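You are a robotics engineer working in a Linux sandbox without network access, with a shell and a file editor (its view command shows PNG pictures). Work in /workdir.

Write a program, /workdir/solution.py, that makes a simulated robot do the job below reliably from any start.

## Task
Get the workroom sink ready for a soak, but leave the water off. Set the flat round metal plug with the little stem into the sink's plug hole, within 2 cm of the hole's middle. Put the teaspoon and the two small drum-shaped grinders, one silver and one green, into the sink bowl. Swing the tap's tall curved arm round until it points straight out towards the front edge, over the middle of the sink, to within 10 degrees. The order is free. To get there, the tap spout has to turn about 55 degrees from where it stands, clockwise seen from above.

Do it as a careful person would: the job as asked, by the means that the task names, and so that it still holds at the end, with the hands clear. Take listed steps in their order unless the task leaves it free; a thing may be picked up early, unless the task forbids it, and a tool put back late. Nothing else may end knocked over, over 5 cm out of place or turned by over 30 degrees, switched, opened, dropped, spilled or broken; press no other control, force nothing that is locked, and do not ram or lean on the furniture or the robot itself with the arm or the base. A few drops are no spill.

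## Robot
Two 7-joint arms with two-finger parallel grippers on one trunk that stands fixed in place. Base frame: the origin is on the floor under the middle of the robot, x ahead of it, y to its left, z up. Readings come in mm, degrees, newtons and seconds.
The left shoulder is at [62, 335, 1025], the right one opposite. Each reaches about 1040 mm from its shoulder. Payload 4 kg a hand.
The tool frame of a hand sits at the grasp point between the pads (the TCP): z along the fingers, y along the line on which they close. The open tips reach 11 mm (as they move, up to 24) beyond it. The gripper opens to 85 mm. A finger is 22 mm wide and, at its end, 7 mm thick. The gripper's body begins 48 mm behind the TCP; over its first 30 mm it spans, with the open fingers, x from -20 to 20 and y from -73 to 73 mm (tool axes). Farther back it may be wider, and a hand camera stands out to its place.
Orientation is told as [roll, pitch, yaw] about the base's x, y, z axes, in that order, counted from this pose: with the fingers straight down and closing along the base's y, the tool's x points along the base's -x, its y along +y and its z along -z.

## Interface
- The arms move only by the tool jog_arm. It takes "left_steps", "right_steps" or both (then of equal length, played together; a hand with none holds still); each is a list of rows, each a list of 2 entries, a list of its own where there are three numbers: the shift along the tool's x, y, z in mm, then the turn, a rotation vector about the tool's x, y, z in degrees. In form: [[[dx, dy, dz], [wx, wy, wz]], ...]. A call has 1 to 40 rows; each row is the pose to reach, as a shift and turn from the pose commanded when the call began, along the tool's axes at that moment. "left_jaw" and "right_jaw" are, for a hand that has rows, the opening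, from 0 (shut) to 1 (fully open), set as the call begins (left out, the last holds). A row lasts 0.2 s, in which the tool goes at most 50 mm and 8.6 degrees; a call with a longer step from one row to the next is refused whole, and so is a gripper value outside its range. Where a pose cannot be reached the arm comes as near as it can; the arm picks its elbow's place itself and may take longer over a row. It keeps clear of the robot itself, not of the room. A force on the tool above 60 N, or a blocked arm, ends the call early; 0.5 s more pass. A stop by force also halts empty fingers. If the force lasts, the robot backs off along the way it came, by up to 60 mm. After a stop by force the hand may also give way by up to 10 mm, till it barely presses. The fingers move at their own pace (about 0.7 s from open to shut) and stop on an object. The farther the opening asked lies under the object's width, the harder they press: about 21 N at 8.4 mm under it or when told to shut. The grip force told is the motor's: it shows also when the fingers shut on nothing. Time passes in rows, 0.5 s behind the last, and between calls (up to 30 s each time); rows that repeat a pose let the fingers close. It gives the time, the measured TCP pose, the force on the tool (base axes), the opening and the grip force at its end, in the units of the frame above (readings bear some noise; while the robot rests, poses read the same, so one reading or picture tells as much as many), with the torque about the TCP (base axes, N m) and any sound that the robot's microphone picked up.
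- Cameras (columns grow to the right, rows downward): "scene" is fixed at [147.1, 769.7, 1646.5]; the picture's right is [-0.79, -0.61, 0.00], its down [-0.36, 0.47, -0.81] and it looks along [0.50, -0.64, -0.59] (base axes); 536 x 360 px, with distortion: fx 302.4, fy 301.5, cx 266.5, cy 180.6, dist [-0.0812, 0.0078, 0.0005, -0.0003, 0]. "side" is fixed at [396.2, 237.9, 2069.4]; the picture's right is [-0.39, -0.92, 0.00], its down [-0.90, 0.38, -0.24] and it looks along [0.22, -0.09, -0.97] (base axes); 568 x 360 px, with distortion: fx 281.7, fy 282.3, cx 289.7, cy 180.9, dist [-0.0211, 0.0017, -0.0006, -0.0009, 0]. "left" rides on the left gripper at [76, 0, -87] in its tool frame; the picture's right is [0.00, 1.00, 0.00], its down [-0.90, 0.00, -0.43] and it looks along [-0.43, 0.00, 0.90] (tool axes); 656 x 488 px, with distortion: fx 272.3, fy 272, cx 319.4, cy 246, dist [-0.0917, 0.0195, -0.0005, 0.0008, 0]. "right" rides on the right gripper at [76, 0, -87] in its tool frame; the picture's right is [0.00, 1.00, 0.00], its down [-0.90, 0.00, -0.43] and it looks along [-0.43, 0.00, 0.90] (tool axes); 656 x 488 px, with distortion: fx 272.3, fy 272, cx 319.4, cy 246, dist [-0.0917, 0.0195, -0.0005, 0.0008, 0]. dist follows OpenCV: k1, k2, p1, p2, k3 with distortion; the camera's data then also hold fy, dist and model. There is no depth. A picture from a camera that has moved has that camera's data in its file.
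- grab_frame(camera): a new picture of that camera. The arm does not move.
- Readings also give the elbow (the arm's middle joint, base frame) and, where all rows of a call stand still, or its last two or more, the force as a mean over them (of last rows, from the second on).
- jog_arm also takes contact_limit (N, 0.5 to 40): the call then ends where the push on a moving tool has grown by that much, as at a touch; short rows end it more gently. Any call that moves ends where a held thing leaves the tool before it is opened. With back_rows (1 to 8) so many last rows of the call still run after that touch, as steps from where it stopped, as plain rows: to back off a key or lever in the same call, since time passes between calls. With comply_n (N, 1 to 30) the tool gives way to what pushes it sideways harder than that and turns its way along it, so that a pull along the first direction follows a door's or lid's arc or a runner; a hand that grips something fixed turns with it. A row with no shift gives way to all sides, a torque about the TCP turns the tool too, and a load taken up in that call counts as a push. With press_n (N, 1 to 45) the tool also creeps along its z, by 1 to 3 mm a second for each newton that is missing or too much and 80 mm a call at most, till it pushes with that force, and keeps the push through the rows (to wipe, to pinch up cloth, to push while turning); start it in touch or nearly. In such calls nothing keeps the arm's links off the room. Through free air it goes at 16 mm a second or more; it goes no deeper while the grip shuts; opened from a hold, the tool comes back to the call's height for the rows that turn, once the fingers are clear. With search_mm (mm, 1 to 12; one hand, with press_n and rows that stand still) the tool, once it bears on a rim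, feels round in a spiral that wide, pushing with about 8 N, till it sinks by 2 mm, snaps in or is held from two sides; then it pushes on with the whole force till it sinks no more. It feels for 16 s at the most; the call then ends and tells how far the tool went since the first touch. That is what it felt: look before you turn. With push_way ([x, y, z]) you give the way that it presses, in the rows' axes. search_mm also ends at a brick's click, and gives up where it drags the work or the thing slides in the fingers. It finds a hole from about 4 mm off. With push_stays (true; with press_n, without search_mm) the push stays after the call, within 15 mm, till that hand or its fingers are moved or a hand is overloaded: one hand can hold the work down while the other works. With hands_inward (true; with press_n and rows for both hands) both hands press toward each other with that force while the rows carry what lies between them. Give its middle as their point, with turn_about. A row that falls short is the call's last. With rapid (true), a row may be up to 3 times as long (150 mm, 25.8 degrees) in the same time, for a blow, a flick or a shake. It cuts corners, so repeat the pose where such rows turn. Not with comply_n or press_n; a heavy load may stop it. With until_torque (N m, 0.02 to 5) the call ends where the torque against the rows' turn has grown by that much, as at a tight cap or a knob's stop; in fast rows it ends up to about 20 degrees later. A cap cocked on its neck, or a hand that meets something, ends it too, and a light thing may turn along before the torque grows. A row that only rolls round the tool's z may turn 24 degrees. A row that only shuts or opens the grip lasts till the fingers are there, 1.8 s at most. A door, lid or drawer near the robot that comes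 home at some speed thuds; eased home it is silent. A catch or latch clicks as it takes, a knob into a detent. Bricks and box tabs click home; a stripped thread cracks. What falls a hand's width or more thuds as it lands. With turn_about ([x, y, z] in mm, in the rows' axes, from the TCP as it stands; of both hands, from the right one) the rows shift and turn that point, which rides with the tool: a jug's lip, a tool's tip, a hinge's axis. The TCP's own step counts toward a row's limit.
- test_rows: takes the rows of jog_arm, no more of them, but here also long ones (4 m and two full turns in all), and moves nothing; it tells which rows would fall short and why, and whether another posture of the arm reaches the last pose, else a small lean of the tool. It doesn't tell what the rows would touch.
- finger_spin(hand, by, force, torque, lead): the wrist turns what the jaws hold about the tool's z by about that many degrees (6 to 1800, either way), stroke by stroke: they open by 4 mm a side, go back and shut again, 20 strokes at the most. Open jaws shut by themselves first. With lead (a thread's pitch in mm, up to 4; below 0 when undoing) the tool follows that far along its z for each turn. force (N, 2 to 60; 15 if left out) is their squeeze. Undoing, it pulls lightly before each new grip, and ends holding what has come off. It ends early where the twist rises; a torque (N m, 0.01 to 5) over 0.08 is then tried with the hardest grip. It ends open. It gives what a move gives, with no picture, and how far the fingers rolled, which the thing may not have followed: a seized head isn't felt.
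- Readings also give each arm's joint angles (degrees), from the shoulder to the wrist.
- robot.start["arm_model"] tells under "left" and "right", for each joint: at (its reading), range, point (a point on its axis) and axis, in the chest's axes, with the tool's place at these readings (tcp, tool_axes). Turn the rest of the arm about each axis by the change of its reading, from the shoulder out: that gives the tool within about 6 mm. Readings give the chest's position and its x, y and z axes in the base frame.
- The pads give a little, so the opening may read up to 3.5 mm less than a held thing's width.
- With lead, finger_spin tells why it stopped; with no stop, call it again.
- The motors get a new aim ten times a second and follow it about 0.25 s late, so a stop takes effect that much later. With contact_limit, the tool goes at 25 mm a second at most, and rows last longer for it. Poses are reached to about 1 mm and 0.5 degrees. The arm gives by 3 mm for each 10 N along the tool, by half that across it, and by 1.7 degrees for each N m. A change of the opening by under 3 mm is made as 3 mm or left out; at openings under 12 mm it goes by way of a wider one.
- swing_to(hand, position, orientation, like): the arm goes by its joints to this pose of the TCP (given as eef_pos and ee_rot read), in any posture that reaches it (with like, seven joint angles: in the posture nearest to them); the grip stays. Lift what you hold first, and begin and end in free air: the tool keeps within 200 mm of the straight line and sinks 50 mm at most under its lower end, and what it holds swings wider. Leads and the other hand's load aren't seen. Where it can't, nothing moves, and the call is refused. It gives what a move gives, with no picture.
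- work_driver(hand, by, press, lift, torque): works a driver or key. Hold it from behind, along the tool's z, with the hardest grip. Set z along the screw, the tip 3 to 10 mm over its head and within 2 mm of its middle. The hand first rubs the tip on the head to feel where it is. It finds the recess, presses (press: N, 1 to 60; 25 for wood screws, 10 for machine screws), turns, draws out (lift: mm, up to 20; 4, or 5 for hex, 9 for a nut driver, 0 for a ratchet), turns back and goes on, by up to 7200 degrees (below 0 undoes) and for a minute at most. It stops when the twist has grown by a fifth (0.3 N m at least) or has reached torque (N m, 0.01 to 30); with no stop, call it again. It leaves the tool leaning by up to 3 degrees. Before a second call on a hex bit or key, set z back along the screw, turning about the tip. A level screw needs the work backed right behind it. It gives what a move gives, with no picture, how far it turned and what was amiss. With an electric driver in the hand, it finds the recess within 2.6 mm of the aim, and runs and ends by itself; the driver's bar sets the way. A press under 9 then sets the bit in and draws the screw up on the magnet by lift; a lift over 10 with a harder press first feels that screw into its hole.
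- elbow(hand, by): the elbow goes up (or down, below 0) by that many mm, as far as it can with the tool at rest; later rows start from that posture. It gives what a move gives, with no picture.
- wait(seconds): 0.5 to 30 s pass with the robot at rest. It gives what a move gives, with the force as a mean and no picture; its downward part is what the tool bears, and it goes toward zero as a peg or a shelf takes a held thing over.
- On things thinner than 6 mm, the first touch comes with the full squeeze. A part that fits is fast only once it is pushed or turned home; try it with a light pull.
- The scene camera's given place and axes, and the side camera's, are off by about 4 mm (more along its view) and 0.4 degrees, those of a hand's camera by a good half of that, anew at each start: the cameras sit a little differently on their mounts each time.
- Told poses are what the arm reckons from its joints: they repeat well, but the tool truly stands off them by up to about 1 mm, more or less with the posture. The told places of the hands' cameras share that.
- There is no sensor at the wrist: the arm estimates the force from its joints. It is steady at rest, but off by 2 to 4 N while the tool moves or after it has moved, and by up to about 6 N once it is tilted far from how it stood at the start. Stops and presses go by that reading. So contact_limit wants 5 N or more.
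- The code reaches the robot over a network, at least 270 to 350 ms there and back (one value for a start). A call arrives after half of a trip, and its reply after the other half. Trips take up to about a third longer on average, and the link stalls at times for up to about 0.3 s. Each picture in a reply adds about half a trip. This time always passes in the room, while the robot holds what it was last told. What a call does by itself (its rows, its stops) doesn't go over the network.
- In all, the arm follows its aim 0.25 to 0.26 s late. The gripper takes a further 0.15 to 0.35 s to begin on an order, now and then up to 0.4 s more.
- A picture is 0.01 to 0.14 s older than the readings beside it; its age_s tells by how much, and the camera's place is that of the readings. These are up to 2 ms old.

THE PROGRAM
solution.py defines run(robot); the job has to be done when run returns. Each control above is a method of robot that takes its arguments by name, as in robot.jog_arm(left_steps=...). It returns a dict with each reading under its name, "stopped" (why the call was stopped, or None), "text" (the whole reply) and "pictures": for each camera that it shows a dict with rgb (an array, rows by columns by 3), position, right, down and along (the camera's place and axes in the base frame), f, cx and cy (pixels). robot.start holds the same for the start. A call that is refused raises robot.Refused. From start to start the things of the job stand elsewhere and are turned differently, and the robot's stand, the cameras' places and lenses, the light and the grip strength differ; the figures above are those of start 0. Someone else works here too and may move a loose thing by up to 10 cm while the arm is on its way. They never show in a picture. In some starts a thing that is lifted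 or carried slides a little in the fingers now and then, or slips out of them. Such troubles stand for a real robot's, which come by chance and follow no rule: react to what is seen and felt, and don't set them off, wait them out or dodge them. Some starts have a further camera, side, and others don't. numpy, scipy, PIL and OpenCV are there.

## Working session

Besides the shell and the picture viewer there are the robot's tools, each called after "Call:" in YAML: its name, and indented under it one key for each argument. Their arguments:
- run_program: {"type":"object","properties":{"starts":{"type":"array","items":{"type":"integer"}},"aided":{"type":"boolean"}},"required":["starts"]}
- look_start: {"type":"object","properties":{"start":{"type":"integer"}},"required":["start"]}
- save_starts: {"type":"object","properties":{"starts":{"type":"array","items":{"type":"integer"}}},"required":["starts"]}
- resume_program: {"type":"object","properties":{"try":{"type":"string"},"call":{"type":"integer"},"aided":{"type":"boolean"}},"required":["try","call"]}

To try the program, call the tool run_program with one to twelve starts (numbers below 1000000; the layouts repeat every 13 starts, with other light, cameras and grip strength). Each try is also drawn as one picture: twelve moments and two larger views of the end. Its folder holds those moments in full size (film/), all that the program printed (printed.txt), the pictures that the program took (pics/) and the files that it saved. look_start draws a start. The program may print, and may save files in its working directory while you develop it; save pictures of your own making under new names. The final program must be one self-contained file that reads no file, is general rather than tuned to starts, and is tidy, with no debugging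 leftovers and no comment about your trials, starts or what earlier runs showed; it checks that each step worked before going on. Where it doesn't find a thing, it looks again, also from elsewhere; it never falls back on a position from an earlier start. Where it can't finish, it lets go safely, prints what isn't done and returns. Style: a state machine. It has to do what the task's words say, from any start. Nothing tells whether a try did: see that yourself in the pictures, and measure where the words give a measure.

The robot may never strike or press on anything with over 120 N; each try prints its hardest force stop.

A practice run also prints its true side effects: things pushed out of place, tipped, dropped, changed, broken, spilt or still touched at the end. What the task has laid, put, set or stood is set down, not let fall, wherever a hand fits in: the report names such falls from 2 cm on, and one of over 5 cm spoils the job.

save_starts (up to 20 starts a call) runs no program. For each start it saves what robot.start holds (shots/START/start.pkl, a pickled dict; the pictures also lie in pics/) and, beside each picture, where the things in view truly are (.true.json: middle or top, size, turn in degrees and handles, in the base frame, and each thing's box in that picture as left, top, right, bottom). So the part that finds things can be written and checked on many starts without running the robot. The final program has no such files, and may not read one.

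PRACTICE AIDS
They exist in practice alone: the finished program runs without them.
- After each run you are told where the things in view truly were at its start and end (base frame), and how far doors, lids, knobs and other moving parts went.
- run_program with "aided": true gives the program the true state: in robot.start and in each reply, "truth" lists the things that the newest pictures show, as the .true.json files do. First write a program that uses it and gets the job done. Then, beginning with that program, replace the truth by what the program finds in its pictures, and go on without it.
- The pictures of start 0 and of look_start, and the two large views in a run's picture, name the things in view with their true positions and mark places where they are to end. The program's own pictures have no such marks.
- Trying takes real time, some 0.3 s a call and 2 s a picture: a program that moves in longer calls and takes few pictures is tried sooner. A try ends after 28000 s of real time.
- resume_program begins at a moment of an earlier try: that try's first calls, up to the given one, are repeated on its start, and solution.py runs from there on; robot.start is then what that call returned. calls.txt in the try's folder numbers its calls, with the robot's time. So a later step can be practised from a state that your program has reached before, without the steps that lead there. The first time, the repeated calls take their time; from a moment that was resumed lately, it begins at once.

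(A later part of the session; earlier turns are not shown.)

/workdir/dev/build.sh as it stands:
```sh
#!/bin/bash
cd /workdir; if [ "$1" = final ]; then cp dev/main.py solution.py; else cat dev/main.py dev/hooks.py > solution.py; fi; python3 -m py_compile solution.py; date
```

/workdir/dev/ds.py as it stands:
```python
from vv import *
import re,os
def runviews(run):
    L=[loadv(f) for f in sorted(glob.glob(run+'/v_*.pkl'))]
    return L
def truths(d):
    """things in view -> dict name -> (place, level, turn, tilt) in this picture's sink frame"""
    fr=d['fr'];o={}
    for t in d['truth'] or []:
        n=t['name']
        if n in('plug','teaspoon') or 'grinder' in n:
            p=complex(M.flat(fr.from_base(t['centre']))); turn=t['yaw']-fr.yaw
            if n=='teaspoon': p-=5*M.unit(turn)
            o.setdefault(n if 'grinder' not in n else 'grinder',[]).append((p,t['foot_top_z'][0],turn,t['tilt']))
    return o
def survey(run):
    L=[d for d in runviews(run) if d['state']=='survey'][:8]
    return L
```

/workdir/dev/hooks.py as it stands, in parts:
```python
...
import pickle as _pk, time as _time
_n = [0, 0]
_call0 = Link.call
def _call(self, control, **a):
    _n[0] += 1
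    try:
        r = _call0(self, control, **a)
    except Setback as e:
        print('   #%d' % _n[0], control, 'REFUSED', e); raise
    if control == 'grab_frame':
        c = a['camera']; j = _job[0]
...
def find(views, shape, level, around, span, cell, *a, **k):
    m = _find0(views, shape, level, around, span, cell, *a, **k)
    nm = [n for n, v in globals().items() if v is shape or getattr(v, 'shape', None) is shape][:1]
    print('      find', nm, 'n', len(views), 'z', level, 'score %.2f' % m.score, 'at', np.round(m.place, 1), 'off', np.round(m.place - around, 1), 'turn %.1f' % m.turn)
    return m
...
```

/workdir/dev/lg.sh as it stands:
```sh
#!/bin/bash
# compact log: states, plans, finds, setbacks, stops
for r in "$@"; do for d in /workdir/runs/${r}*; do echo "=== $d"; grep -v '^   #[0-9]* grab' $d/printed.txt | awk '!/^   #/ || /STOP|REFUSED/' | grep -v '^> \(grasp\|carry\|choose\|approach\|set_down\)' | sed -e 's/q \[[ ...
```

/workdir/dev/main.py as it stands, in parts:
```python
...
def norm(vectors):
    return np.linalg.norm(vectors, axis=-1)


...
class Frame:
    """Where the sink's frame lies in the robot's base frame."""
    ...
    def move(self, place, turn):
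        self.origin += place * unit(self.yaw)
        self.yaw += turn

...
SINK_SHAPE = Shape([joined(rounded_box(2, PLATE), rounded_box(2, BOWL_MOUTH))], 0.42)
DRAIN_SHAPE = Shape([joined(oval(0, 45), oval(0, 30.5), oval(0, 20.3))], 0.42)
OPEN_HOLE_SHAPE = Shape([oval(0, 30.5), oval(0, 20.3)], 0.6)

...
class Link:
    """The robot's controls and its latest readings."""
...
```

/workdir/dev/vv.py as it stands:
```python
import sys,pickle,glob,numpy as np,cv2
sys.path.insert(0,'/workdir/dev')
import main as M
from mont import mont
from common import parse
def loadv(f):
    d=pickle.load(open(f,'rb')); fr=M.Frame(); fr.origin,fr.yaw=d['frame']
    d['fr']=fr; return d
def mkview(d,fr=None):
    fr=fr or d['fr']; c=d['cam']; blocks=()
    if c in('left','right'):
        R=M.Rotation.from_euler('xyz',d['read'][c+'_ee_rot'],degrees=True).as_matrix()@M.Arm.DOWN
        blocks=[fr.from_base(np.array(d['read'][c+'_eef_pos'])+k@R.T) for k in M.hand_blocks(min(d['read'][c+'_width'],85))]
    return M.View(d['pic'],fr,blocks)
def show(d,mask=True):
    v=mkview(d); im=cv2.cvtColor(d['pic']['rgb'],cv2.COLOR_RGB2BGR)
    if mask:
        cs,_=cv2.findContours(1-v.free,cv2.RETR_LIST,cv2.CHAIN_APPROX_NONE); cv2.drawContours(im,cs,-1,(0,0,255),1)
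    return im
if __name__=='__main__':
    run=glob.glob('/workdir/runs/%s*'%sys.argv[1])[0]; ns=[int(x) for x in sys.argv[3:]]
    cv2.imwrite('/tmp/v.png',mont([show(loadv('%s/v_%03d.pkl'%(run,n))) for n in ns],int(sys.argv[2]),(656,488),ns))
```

```bash
cd /workdir/dev && python3 - <<'EOF'
from ds import *
for run in ('009_start104','009_start113'):
    L=runviews('/workdir/runs/'+run); last={}
    for d in L:
        for t in d['truth'] or []:
            if t['name'] in('plug','teaspoon') or 'grinder' in t['name'] or 'centre' not in t: continue
            c=np.array(t['centre'])
            if t['name'] not in last or M.norm(c-last[t['name']])>0.8: print(run,d['call'],d['state'],d['thing'],t['name'],c.round(1),t.get('yaw'))
            last[t['name']]=c
EOF
./lg.sh 009_start104 009_start113 009_start103 | grep -v "SINK_SHAPE\|OPEN_HOLE" | cut -c1-160
```

```text
009_start104 2 find_sink None tap spout [1034.  -23. 1182.] None
009_start104 2 find_sink None granite mortar [686. 630. 946.] 92.0
009_start104 8 find_sink None sealed balm jar [ 977.   89. 1494.] -88.0
009_start104 8 find_sink None sealed balm jar [ 974.  189. 1494.] -88.0
009_start104 8 find_sink None sealed balm jar [ 981.  -11. 1494.] -88.0
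009_start104 12 survey None glass beaker [ 967.  369. 1508.] -178.0
009_start104 12 survey None glass beaker [ 964.  469. 1508.] -178.0
009_start104 12 survey None glass beaker [ 961.  569. 1508.] -178.0
009_start104 12 survey None sealed balm jar [ 974.  189. 1494.] -88.0
009_start104 14 survey None spray bottle trigger [ 981.  777. 1135.] None
009_start104 14 survey None spray bottle [ 983.  740. 1045.] -88.0
009_start104 14 survey None glass beaker [ 964.  469. 1508.] -178.0
009_start104 14 survey None glass beaker [ 967.  369. 1508.] -178.0
009_start104 14 survey None sponge [698. 880. 926.] None
009_start104 21 survey None washing-up liquid [1064. -458. 1022.] -88.0
009_start104 21 survey None essential oil bottle [ 990. -290. 1508.] -88.0
009_start104 21 survey None essential oil bottle [ 987. -191. 1508.] -88.0
009_start104 23 survey None dish rack [ 954. -762.  973.] -88.0
009_start104 23 survey None essential oil bottle [ 990. -290. 1508.] -88.0
009_start104 41 set_down plug tap lever [1079.  -17.  982.] None
009_start104 71 approach green grinder top sink unit drawer [ 799. -696.  787.] None
009_start104 96 set_down teaspoon right sink unit sink cupboard door [ 583. -187.  443.] None
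009_start104 102 check_spout teaspoon sealed balm jar [ 981.  -11. 1494.] -88.0
009_start104 102 check_spout teaspoon essential oil bottle [ 987. -191. 1508.] -88.0
009_start104 102 check_spout teaspoon sealed balm jar [ 977.   89. 1494.] -88.0
009_start104 102 check_spout teaspoon essential oil bottle [ 990. -290. 1508.] -88.0
009_start104 102 check_spout teaspoon sealed balm jar [ 974.  189. 1494.] -88.0
009_start104 105 check_spout teaspoon essential oil bottle [ 987. -191. 1508.] -88.0
009_start104 105 check_spout teaspoon essential oil bottle [ 990. -290. 1508.] -88.0
009_start104 105 check_spout teaspoon sealed balm jar [ 981.  -11. 1494.] -88.0
009_start104 105 check_spout teaspoon sealed balm jar [ 977.   89. 1494.] -88.0
009_start104 113 check_spout teaspoon tap spout [ 999.   39. 1182.] None
009_start104 113 check_spout teaspoon sealed balm jar [ 981.  -11. 1494.] -88.0
009_start104 113 check_spout teaspoon sealed balm jar [ 977.   89. 1494.] -88.0
009_start104 113 check_spout teaspoon sealed balm jar [ 974.  189. 1494.] -88.0
009_start104 113 check_spout teaspoon essential oil bottle [ 987. -191. 1508.] -88.0
009_start104 113 check_spout teaspoon wall cupboard third door [ 856.   83. 1698.] None
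009_start104 115 check_spout teaspoon sealed balm jar [ 981.  -11. 1494.] -88.0
009_start104 115 check_spout teaspoon sealed balm jar [ 977.   89. 1494.] -88.0
009_start104 115 check_spout teaspoon essential oil bottle [ 990. -290. 1508.] -88.0
009_start104 115 check_spout teaspoon sealed balm jar [ 974.  189. 1494.] -88.0
009_start113 2 find_sink None tap spout [1046.   71. 1182.] None
009_start113 2 find_sink None granite mortar [646. 693. 946.] 97.0
009_start113 8 find_sink None sealed balm jar [ 980.  178. 1494.] -83.0
009_start113 8 find_sink None sealed balm jar [ 968.  278. 1494.] -83.0
009_start113 8 find_sink None sealed balm jar [ 991.   79. 1494.] -83.0
009_start113 12 survey None glass beaker [ 947.  456. 1508.] -173.0
009_start113 12 survey None glass beaker [ 936.  556. 1508.] -173.0
009_start113 12 survey None glass beaker [ 925.  655. 1508.] -173.0
009_start113 12 survey None sealed balm jar [ 968.  278. 1494.] -83.0
009_start113 14 survey None spray bottle trigger [ 929.  864. 1135.] None
009_start113 14 survey None glass beaker [ 936.  556. 1508.] -173.0
009_start113 14 survey None spray bottle [ 933.  827. 1045.] -83.0
009_start113 14 survey None glass beaker [ 947.  456. 1508.] -173.0
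009_start113 21 survey None washing-up liquid [1110. -360. 1022.] -83.0
009_start113 21 survey None essential oil bottle [1023. -199. 1508.] -83.0
009_start113 21 survey None essential oil bottle [1035. -299. 1508.] -83.0
009_start113 21 survey None essential oil bottle [1012. -100. 1508.] -83.0
009_start113 23 survey None essential oil bottle [1035. -299. 1508.] -83.0
009_start113 23 survey None dish rack [1026. -672.  973.] -83.0
009_start113 23 survey None essential oil bottle [1023. -199. 1508.] -83.0
009_start113 28 approach plug sponge [637. 944. 926.] None
009_start113 39 set_down plug tap lever [1090.   81.  982.] None
009_start113 51 set_down silver grinder left sink unit sink cupboard door [560. 293. 443.] None
009_start113 54 approach green grinder top sink unit drawer [ 865. -619.  787.] None
009_start113 54 approach green grinder second sink unit drawer [ 865. -619.  641.] None
009_start113 64 set_down green grinder right sink unit sink cupboard door [ 609. -129.  443.] None
009_start113 85 check_spout teaspoon sealed balm jar [ 991.   79. 1494.] -83.0
009_start113 85 check_spout teaspoon sealed balm jar [ 980.  178. 1494.] -83.0
009_start113 85 check_spout teaspoon sealed balm jar [ 968.  278. 1494.] -83.0
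009_start113 85 check_spout teaspoon essential oil bottle [1012. -100. 1508.] -83.0
009_start113 85 check_spout teaspoon essential oil bottle [1023. -199. 1508.] -83.0
009_start113 87 check_spout teaspoon sealed balm jar [ 991.   79. 1494.] -83.0
009_start113 87 check_spout teaspoon essential oil bottle [1012. -100. 1508.] -83.0
009_start113 87 check_spout teaspoon sealed balm jar [ 980.  178. 1494.] -83.0
009_start113 87 check_spout teaspoon essential oil bottle [1023. -199. 1508.] -83.0
009_start113 87 check_spout teaspoon sealed balm jar [ 968.  278. 1494.] -83.0
009_start113 87 check_spout teaspoon essential oil bottle [1035. -299. 1508.] -83.0
009_start113 99 check_spout teaspoon tap spout [1005.  130. 1182.] None
009_start113 99 check_spout teaspoon sealed balm jar [ 991.   79. 1494.] -83.0
009_start113 99 check_spout teaspoon sealed balm jar [ 980.  178. 1494.] -83.0
009_start113 99 check_spout teaspoon sealed balm jar [ 968.  278. 1494.] -83.0
009_start113 99 check_spout teaspoon essential oil bottle [1012. -100. 1508.] -83.0
009_start113 101 check_spout teaspoon sealed balm jar [ 991.   79. 1494.] -83.0
009_start113 101 check_spout teaspoon sealed balm jar [ 980.  178. 1494.] -83.0
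009_start113 101 check_spout teaspoon essential oil bottle [1023. -199. 1508.] -83.0
009_start113 101 check_spout teaspoon sealed balm jar [ 968.  278. 1494.] -83.0
009_start113 101 check_spout teaspoon essential oil bottle [1035. -299. 1508.] -83.0
=== /workdir/runs/009_start104
> find_sink 
      find ['DRAIN_SHAPE'] n 1 z 740.0 score 0.76 at (32.4-1.4j) off (2.4-1.4j) turn 0.0
   frame (846.6+32.5j) 2.1
> survey 
      find ['PLUG'] n 8 z 910.0 score 0.58 at (-198+376j) off (-198+376j) turn 0.0
      find ['GRINDER'] n 8 z 910.0 score 0.47 at (-266.3+516.1j) off (-266.3+516.1j) turn 0.0
      find ['GRINDER'] n 8 z 910.0 score 0.60 at (59.7-351j) off (59.7-351j) turn 0.0
      find ['SPOON'] n 8 z 910.0 score 0.66 at (-144.2-446j) off (-144.2-446j) turn 171.9
    plug True (-198+376j) 0
    silver grinder True (-266+516j) 0
    green grinder True (60-351j) 0
    teaspoon True (-144-446j) 172
   plan plug cost 9.4 left [-206.0, 379.0, 945.0, -21.0, 32.0] [22.0, 3.0, 775.0, -22.0, 32.0] 740.0 cpu 0.0
      find ['PLUG'] n 1 z 910.0 score 0.46 at (-197.9+436.9j) off (0.1+60.9j) turn 0.0
   plan plug cost 9.5 left [-206.0, 440.0, 945.0, -20.0, 32.0] [22.0, 3.0, 775.0, -22.0, 32.0] 740.0 cpu 0.0
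      find ['PLUG'] n 1 z 910.0 score 0.73 at (-195.7+441.4j) off (2.2+4.5j) turn 0.0
   #37 t91 jog_arm l n=10 sag 0 mit=7.00 pose [23.1, 2.5, 775.0, -22.7, 32.0] F [0.6, 1.9, -1.3] w 20.1 g 36 STOP  10 (left hand): the force on the tool changed
      find ['PLUG'] n 1 z 740.0 score 0.59 at (28.4+0.5j) off (-1.6+0.5j) turn 0.0
   plan silver grinder cost 4.1 left [-268.0, 516.0, 939.0, 15.0, 20.0] [-56.0, 100.0, 769.0, -18.0, 20.0] 740.0 cpu 0.6
      find ['GRINDER'] n 1 z 910.0 score 0.49 at (-267.3+515.1j) off (-1-1j) turn 0.0
   #48 t116 jog_arm l n=33 sag 1 pose [-210.9, 361.9, 999.0, 2.4, 19.8] F [1.0, 1.7, -0.6] w 13.9 g 1 STOP  10 (left hand): the held thing left the tool; the co
carry:  10 (left hand): the held thing left the tool; the commanded pose is now the measured one
> recover silver grinder
> search silver grinder
      find ['GRINDER'] n 2 z 910.0 score 0.53 at (-218.3+386.7j) off (-7.4+24.8j) turn 0.0
      find ['GRINDER'] n 2 z 740.0 score -0.00 at (-457.9+114.9j) off (-247-247j) turn 0.0
   plan silver grinder cost 4.1 left [-219.0, 387.0, 939.0, 6.0, 16.0] [-56.0, 100.0, 769.0, -18.0, 16.0] 740.0 cpu 0.6
      find ['GRINDER'] n 1 z 910.0 score 0.43 at (-222+384.7j) off (-3.7-2j) turn 0.0
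   #63 t148 jog_arm l n=10 sag 1 mit=7.00 pose [-56.6, 99.8, 771.4, -17.7, 16.2] F [0.2, 1.3, -0.1] w 52.7 g 36 STOP  10 (left hand): the force on the tool chan
      find ['GRINDER'] n 1 z 740.0 score 0.50 at (-52.3+98.3j) off (2.7-1.7j) turn 0.0
   plan green grinder cost 5.8 right [57.0, -351.0, 939.0, -1.0, 36.0] [-8.0, -124.0, 769.0, -25.0, 36.0] 740.0 cpu 0.6
      find ['GRINDER'] n 1 z 910.0 score 0.72 at (60.2-352.1j) off (0.5-1j) turn 0.0
   #77 t186 jog_arm r n=10 sag 3 mit=7.00 pose [-7.3, -122.9, 772.9, -25.1, 36.0] F [-0.6, -3.7, -0.1] w 52.7 g 34 STOP  10 (right hand): the force on the tool 
      find ['GRINDER'] n 1 z 740.0 score 0.61 at (-4.4-125.8j) off (0.6-0.8j) turn 0.0
   plan teaspoon cost 19.9 right [-151.0, -445.0, 938.0, -9.0, 28.0] [-81.0, -57.0, 768.0, 82.0, 28.0] 740.0 cpu 0.6
      find ['SPOON'] n 1 z 910.0 score 0.50 at (-145.6-446.5j) off (-1.5-0.5j) turn 171.9
      find ['SPOON'] n 1 z 740.0 score 0.53 at (-80.1-56.5j) off (-0.1-6.5j) turn 263.6
> check_plug teaspoon
      find ['PLUG'] n 1 z 740.0 score 0.51 at (29.2+0.1j) off (0.8-0.4j) turn 0.0
> check_spout teaspoon
      spout (0.4946968098231942, 53.5)
> turn_spout teaspoon
> check_spout teaspoon
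      spout (0.4145848413980152, -0.5)
> finish teaspoon
The sink is ready for a soak.
=== /workdir/runs/009_start113
> find_sink 
      find ['DRAIN_SHAPE'] n 1 z 740.0 score 0.79 at (31.7+0j) off (1.7+0j) turn 0.0
   frame (850.7+112.5j) 6.42
> survey 
      find ['PLUG'] n 8 z 910.0 score 0.79 at (-46.2+457.5j) off (-46.2+457.5j) turn 0.0
      find ['GRINDER'] n 8 z 910.0 score 0.46 at (-269+309.9j) off (-269+309.9j) turn 0.0
      find ['GRINDER'] n 8 z 910.0 score 0.71 at (-124.4-541.2j) off (-124.4-541.2j) turn 0.0
      find ['SPOON'] n 8 z 910.0 score 0.62 at (-265.7-473.8j) off (-265.7-473.8j) turn 299.4
    plug True (-46+457j) 0
    silver grinder True (-269+310j) 0
    green grinder True (-124-541j) 0
    teaspoon True (-266-474j) 299
   plan plug cost 8.9 left [-53.0, 455.0, 946.0, 22.0, 28.0] [23.0, 3.0, 776.0, -21.0, 28.0] 740.0 cpu 0.0
      find ['PLUG'] n 1 z 910.0 score 0.82 at (-46.2+456.9j) off -0.6j turn 0.0
      find ['PLUG'] n 1 z 740.0 score 0.66 at (29.5-1.3j) off (-0.5-1.3j) turn 0.0
   plan silver grinder cost 4.1 left [-270.0, 310.0, 939.0, 0.0, 16.0] [-56.0, 100.0, 769.0, -16.0, 16.0] 740.0 cpu 0.6
      find ['GRINDER'] n 1 z 910.0 score 0.52 at (-269.9+307.5j) off (-1-2.4j) turn 0.0
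   #47 t123 jog_arm l n=10 sag 1 mit=7.00 pose [-55.6, 100.9, 769.3, -16.3, 16.2] F [1.1, -0.7, 1.1] w 53.8 g 30 STOP  10 (left hand): the force on the tool cha
      find ['GRINDER'] n 1 z 740.0 score 0.59 at (-53.5+98.1j) off (1.5-1.9j) turn 0.0
   plan green grinder cost 4.4 right [-126.0, -541.0, 939.0, -5.0, 24.0] [-57.0, -101.0, 769.0, 38.0, 24.0] 740.0 cpu 0.6
      find ['GRINDER'] n 1 z 910.0 score 0.72 at (-124.6-542.8j) off (-0.2-1.6j) turn 0.0
   #60 t162 jog_arm r n=10 sag 7 mit=7.00 pose [-56.1, -101.5, 768.5, 38.1, 24.0] F [0.1, -0.5, 1.6] w 53.0 g 30 STOP  10 (right hand): the force on the tool ch
      find ['GRINDER'] n 1 z 740.0 score 0.72 at (-54.1-100.1j) off (0.9-0.1j) turn 0.0
   plan teaspoon cost 28.5 right [-271.0, -466.0, 936.0, -57.0, 44.0] [61.0, -127.0, 766.0, 14.0, 44.0] 740.0 cpu 0.6
      find ['SPOON'] n 1 z 910.0 score 0.56 at (-264.7-471.5j) off (0.9+2.4j) turn 299.6
   #71 t189 jog_arm r n=3 sag 6 mit=7.00 pose [-269.8, -463.4, 933.3, -56.5, 44.1] F [2.0, 0.0, 1.3] w 46.4 g 0 STOP  3 (right hand): the force on the tool chan
   #76 t205 jog_arm r n=10 sag 13 mit=7.00 pose [62.4, -127.1, 765.8, 14.4, 44.0] F [-1.2, -1.3, 1.2] w 6.2 g 29 STOP  10 (right hand): the force on the tool ch
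      find ['SPOON'] n 1 z 740.0 score 0.53 at (71.8-125j) off (1.8-0j) turn 11.4
> check_plug teaspoon
      find ['PLUG'] n 1 z 740.0 score 0.58 at (30.1-1.2j) off (0.6+0.1j) turn 0.0
> check_spout teaspoon
      spout (0.610899677588557, 55.0)
> turn_spout teaspoon
> check_spout teaspoon
      spout (0.4926985060925691, 0.0)
> finish teaspoon
The sink is ready for a soak.
=== /workdir/runs/009_start103
> find_sink 
      find ['DRAIN_SHAPE'] n 1 z 740.0 score 0.73 at (33.4-0.1j) off (3.4-0.1j) turn 0.0
   frame (782.8+192.2j) -3.03
> survey 
      find ['PLUG'] n 8 z 910.0 score 0.40 at (119.9+311.2j) off (119.9+311.2j) turn 0.0
      find ['GRINDER'] n 8 z 910.0 score 0.47 at (-252.7+435.1j) off (-252.7+435.1j) turn 0.0
      find ['GRINDER'] n 8 z 910.0 score 0.57 at (59.2-528.9j) off (59.2-528.9j) turn 0.0
      find ['SPOON'] n 8 z 910.0 score 0.38 at (-111.3-423.9j) off (-111.3-423.9j) turn 339.6
    plug True (120+311j) 0
    silver grinder True (-253+435j) 0
    green grinder True (59-529j) 0
    teaspoon True (-111-424j) 340
   plan plug cost 10.6 left [111.0, 309.0, 945.0, 14.0, 36.0] [22.0, 6.0, 775.0, -38.0, 36.0] 740.0 cpu 0.0
      find ['PLUG'] n 1 z 910.0 score 0.80 at (117.7+309.7j) off (-2.2-1.5j) turn 0.0
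   #36 t92 jog_arm l n=9 sag 9 mit=7.00 pose [22.9, 6.4, 775.5, -37.8, 36.3] F [1.0, -0.1, 1.4] w 20.4 g 38 STOP  9 (left hand): the force on the tool changed b
      find ['PLUG'] n 1 z 740.0 score 0.55 at (31.5+2.6j) off (1.5+2.6j) turn 0.0
   plan silver grinder cost 4.1 left [-254.0, 434.0, 939.0, 35.0, 16.0] [-56.0, -100.0, 769.0, -17.0, 16.0] 740.0 cpu 0.9
      find ['GRINDER'] n 1 z 910.0 score 0.63 at (-253.7+434.1j) off (-1-1j) turn 0.0
   #49 t127 jog_arm l n=10 sag 3 mit=7.00 pose [-56.0, -100.1, 769.7, -16.8, 16.1] F [-0.2, -0.5, 0.7] w 54.0 g 38 STOP  10 (left hand): the force on the tool c
      find ['GRINDER'] n 1 z 740.0 score 0.55 at (-53-99.1j) off (2+0.9j) turn 0.0
   plan green grinder cost 11.8 right [57.0, -526.0, 939.0, -57.0, 44.0] [-56.0, 72.0, 769.0, 65.0, 44.0] 740.0 cpu 0.7
      find ['GRINDER'] n 1 z 910.0 score 0.58 at (62-524.9j) off (2.9+4j) turn 0.0
   #65 t172 jog_arm r n=10 sag 6 mit=7.00 pose [-55.9, 72.0, 767.6, 65.1, 44.3] F [0.6, 1.2, 2.4] w 54.0 g 37 STOP  10 (right hand): the force on the tool chang
      find ['GRINDER'] n 1 z 740.0 score 0.63 at (-54.8+76.4j) off (0.2+1.4j) turn 0.0
   plan teaspoon cost 16.1 left [-118.0, -421.0, 938.0, -21.0, 28.0] [63.0, 102.0, 768.0, -20.0, 28.0] 740.0 cpu 0.7
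      find ['SPOON'] n 1 z 910.0 score 0.46 at (-102.7-426.9j) off (8.6-3j) turn 342.1
      find ['SPOON'] n 1 z 740.0 score 0.50 at (68.3+104.2j) off (-1.7+4.2j) turn 338.1
> check_plug teaspoon
      find ['PLUG'] n 1 z 740.0 score 0.50 at (32.5+2.5j) off (1-0.1j) turn 0.0
> check_spout teaspoon
      spout (0.570157439992137, 55.0)
> turn_spout teaspoon
> check_spout teaspoon
      spout (0.41445200099958623, 1.0)
> finish teaspoon
The sink is ready for a soak.
```

```bash
cd /workdir/dev && python3 - <<'EOF'
s=open('hooks.py').read()
s=s.replace("_n = [0, 0]\n","""_n = [0, 0]
import builtins as _b
_logf = [None]
def _log(*a):
    if _logf[0] is None: _logf[0] = open('log.txt', 'w')
    _b.print(*a, file=_logf[0], flush=True)
def print(*a):
    _log(*a); _b.print(*a)
""")
head,tail=s.split("_call0 = Link.call")
tail=tail.replace("print(","_log(")
open('hooks.py','w').write(head+"_call0 = Link.call"+tail)
EOF
cat > lg.sh <<'EOF'
#!/bin/bash
# compact log: states, plans, finds, setbacks, stops
for r in "$@"; do for d in /workdir/runs/${r}*; do echo "=== $d"; f=$d/log.txt; [ -f $f ] || f=$d/printed.txt; grep -v '^   #[0-9]* grab' $f | awk '!/^   #/ || /STOP|REFUSED/' | grep -v '^> \(grasp\|carry\|choose\|approach\|set_down\)' | sed -e 's/q \[[^]]*\] //' -e 's/stopped in row//' | grep -v "SINK_SHAPE\|OPEN_HOLE" | cut -c1-150; done; done
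EOF
cat > t_dr.py <<'EOF'
from ds import *
rows=[]
for run in sorted(glob.glob('/workdir/runs/00[6789]*')):
    L=runviews(run); d=[d for d in L if d['state']=='find_sink'][-1]
    T={t['name']:t for x in L for t in x['truth'] or []}
    b=T['sink bowl inside']; key=[k for k in b if k in('top','centre','top_centre')][0]
    fr=M.Frame(); fr.move(complex(*b[key][:2]),b['yaw']+90)
    v=mkview(d,fr); r=[]
    m=M.find([v],M.SINK_SHAPE,910,0j,45+45j,2.5,np.arange(-4,4.1,.5)); r+=[m.place.real,m.place.imag,m.turn]
    for h in (0,2,4,6):
        m=M.find([v],M.DRAIN_SHAPE,740+h,M.DRAIN,15+15j,1.25); r+=[m.place.real-30,m.place.imag,m.score]
    rows.append(r)
np.set_printoptions(linewidth=200,suppress=True); a=np.array(rows); print(a.mean(0).round(2)); print(a.std(0).round(2))
EOF
python3 t_dr.py
```

```text
[ 0.42 -0.06 -0.09  2.59 -0.61  0.77  1.9  -0.54  0.78  1.06 -0.41  0.78  0.42 -0.37  0.78]
[2.02 2.61 0.39 2.29 2.87 0.04 2.25 2.78 0.04 2.19 2.86 0.04 2.19 2.79 0.05]
```

```bash
cd /workdir/dev && sed -i 's/joined(oval(0, 45), oval(0, 30.5), oval(0, 20.3))/joined(oval(4, 45), oval(4, 30.3), oval(4, 20.2))/; s/Shape(\[oval(0, 30.5), oval(0, 20.3)\], 0.6)/Shape([oval(4, 30.3), oval(4, 20.2)], 0.62)/' main.py && grep -n "oval(4" main.py && ./build.sh
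```

```text
164:DRAIN_SHAPE = Shape([joined(oval(4, 45), oval(4, 30.3), oval(4, 20.2))], 0.42)
165:OPEN_HOLE_SHAPE = Shape([oval(4, 30.3), oval(4, 20.2)], 0.62)
300:PLUG_DISC, PLUG_KNOB, GRINDER_TOP = oval(3, 34), oval(24, 10), oval(42, 26)
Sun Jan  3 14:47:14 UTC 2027
```

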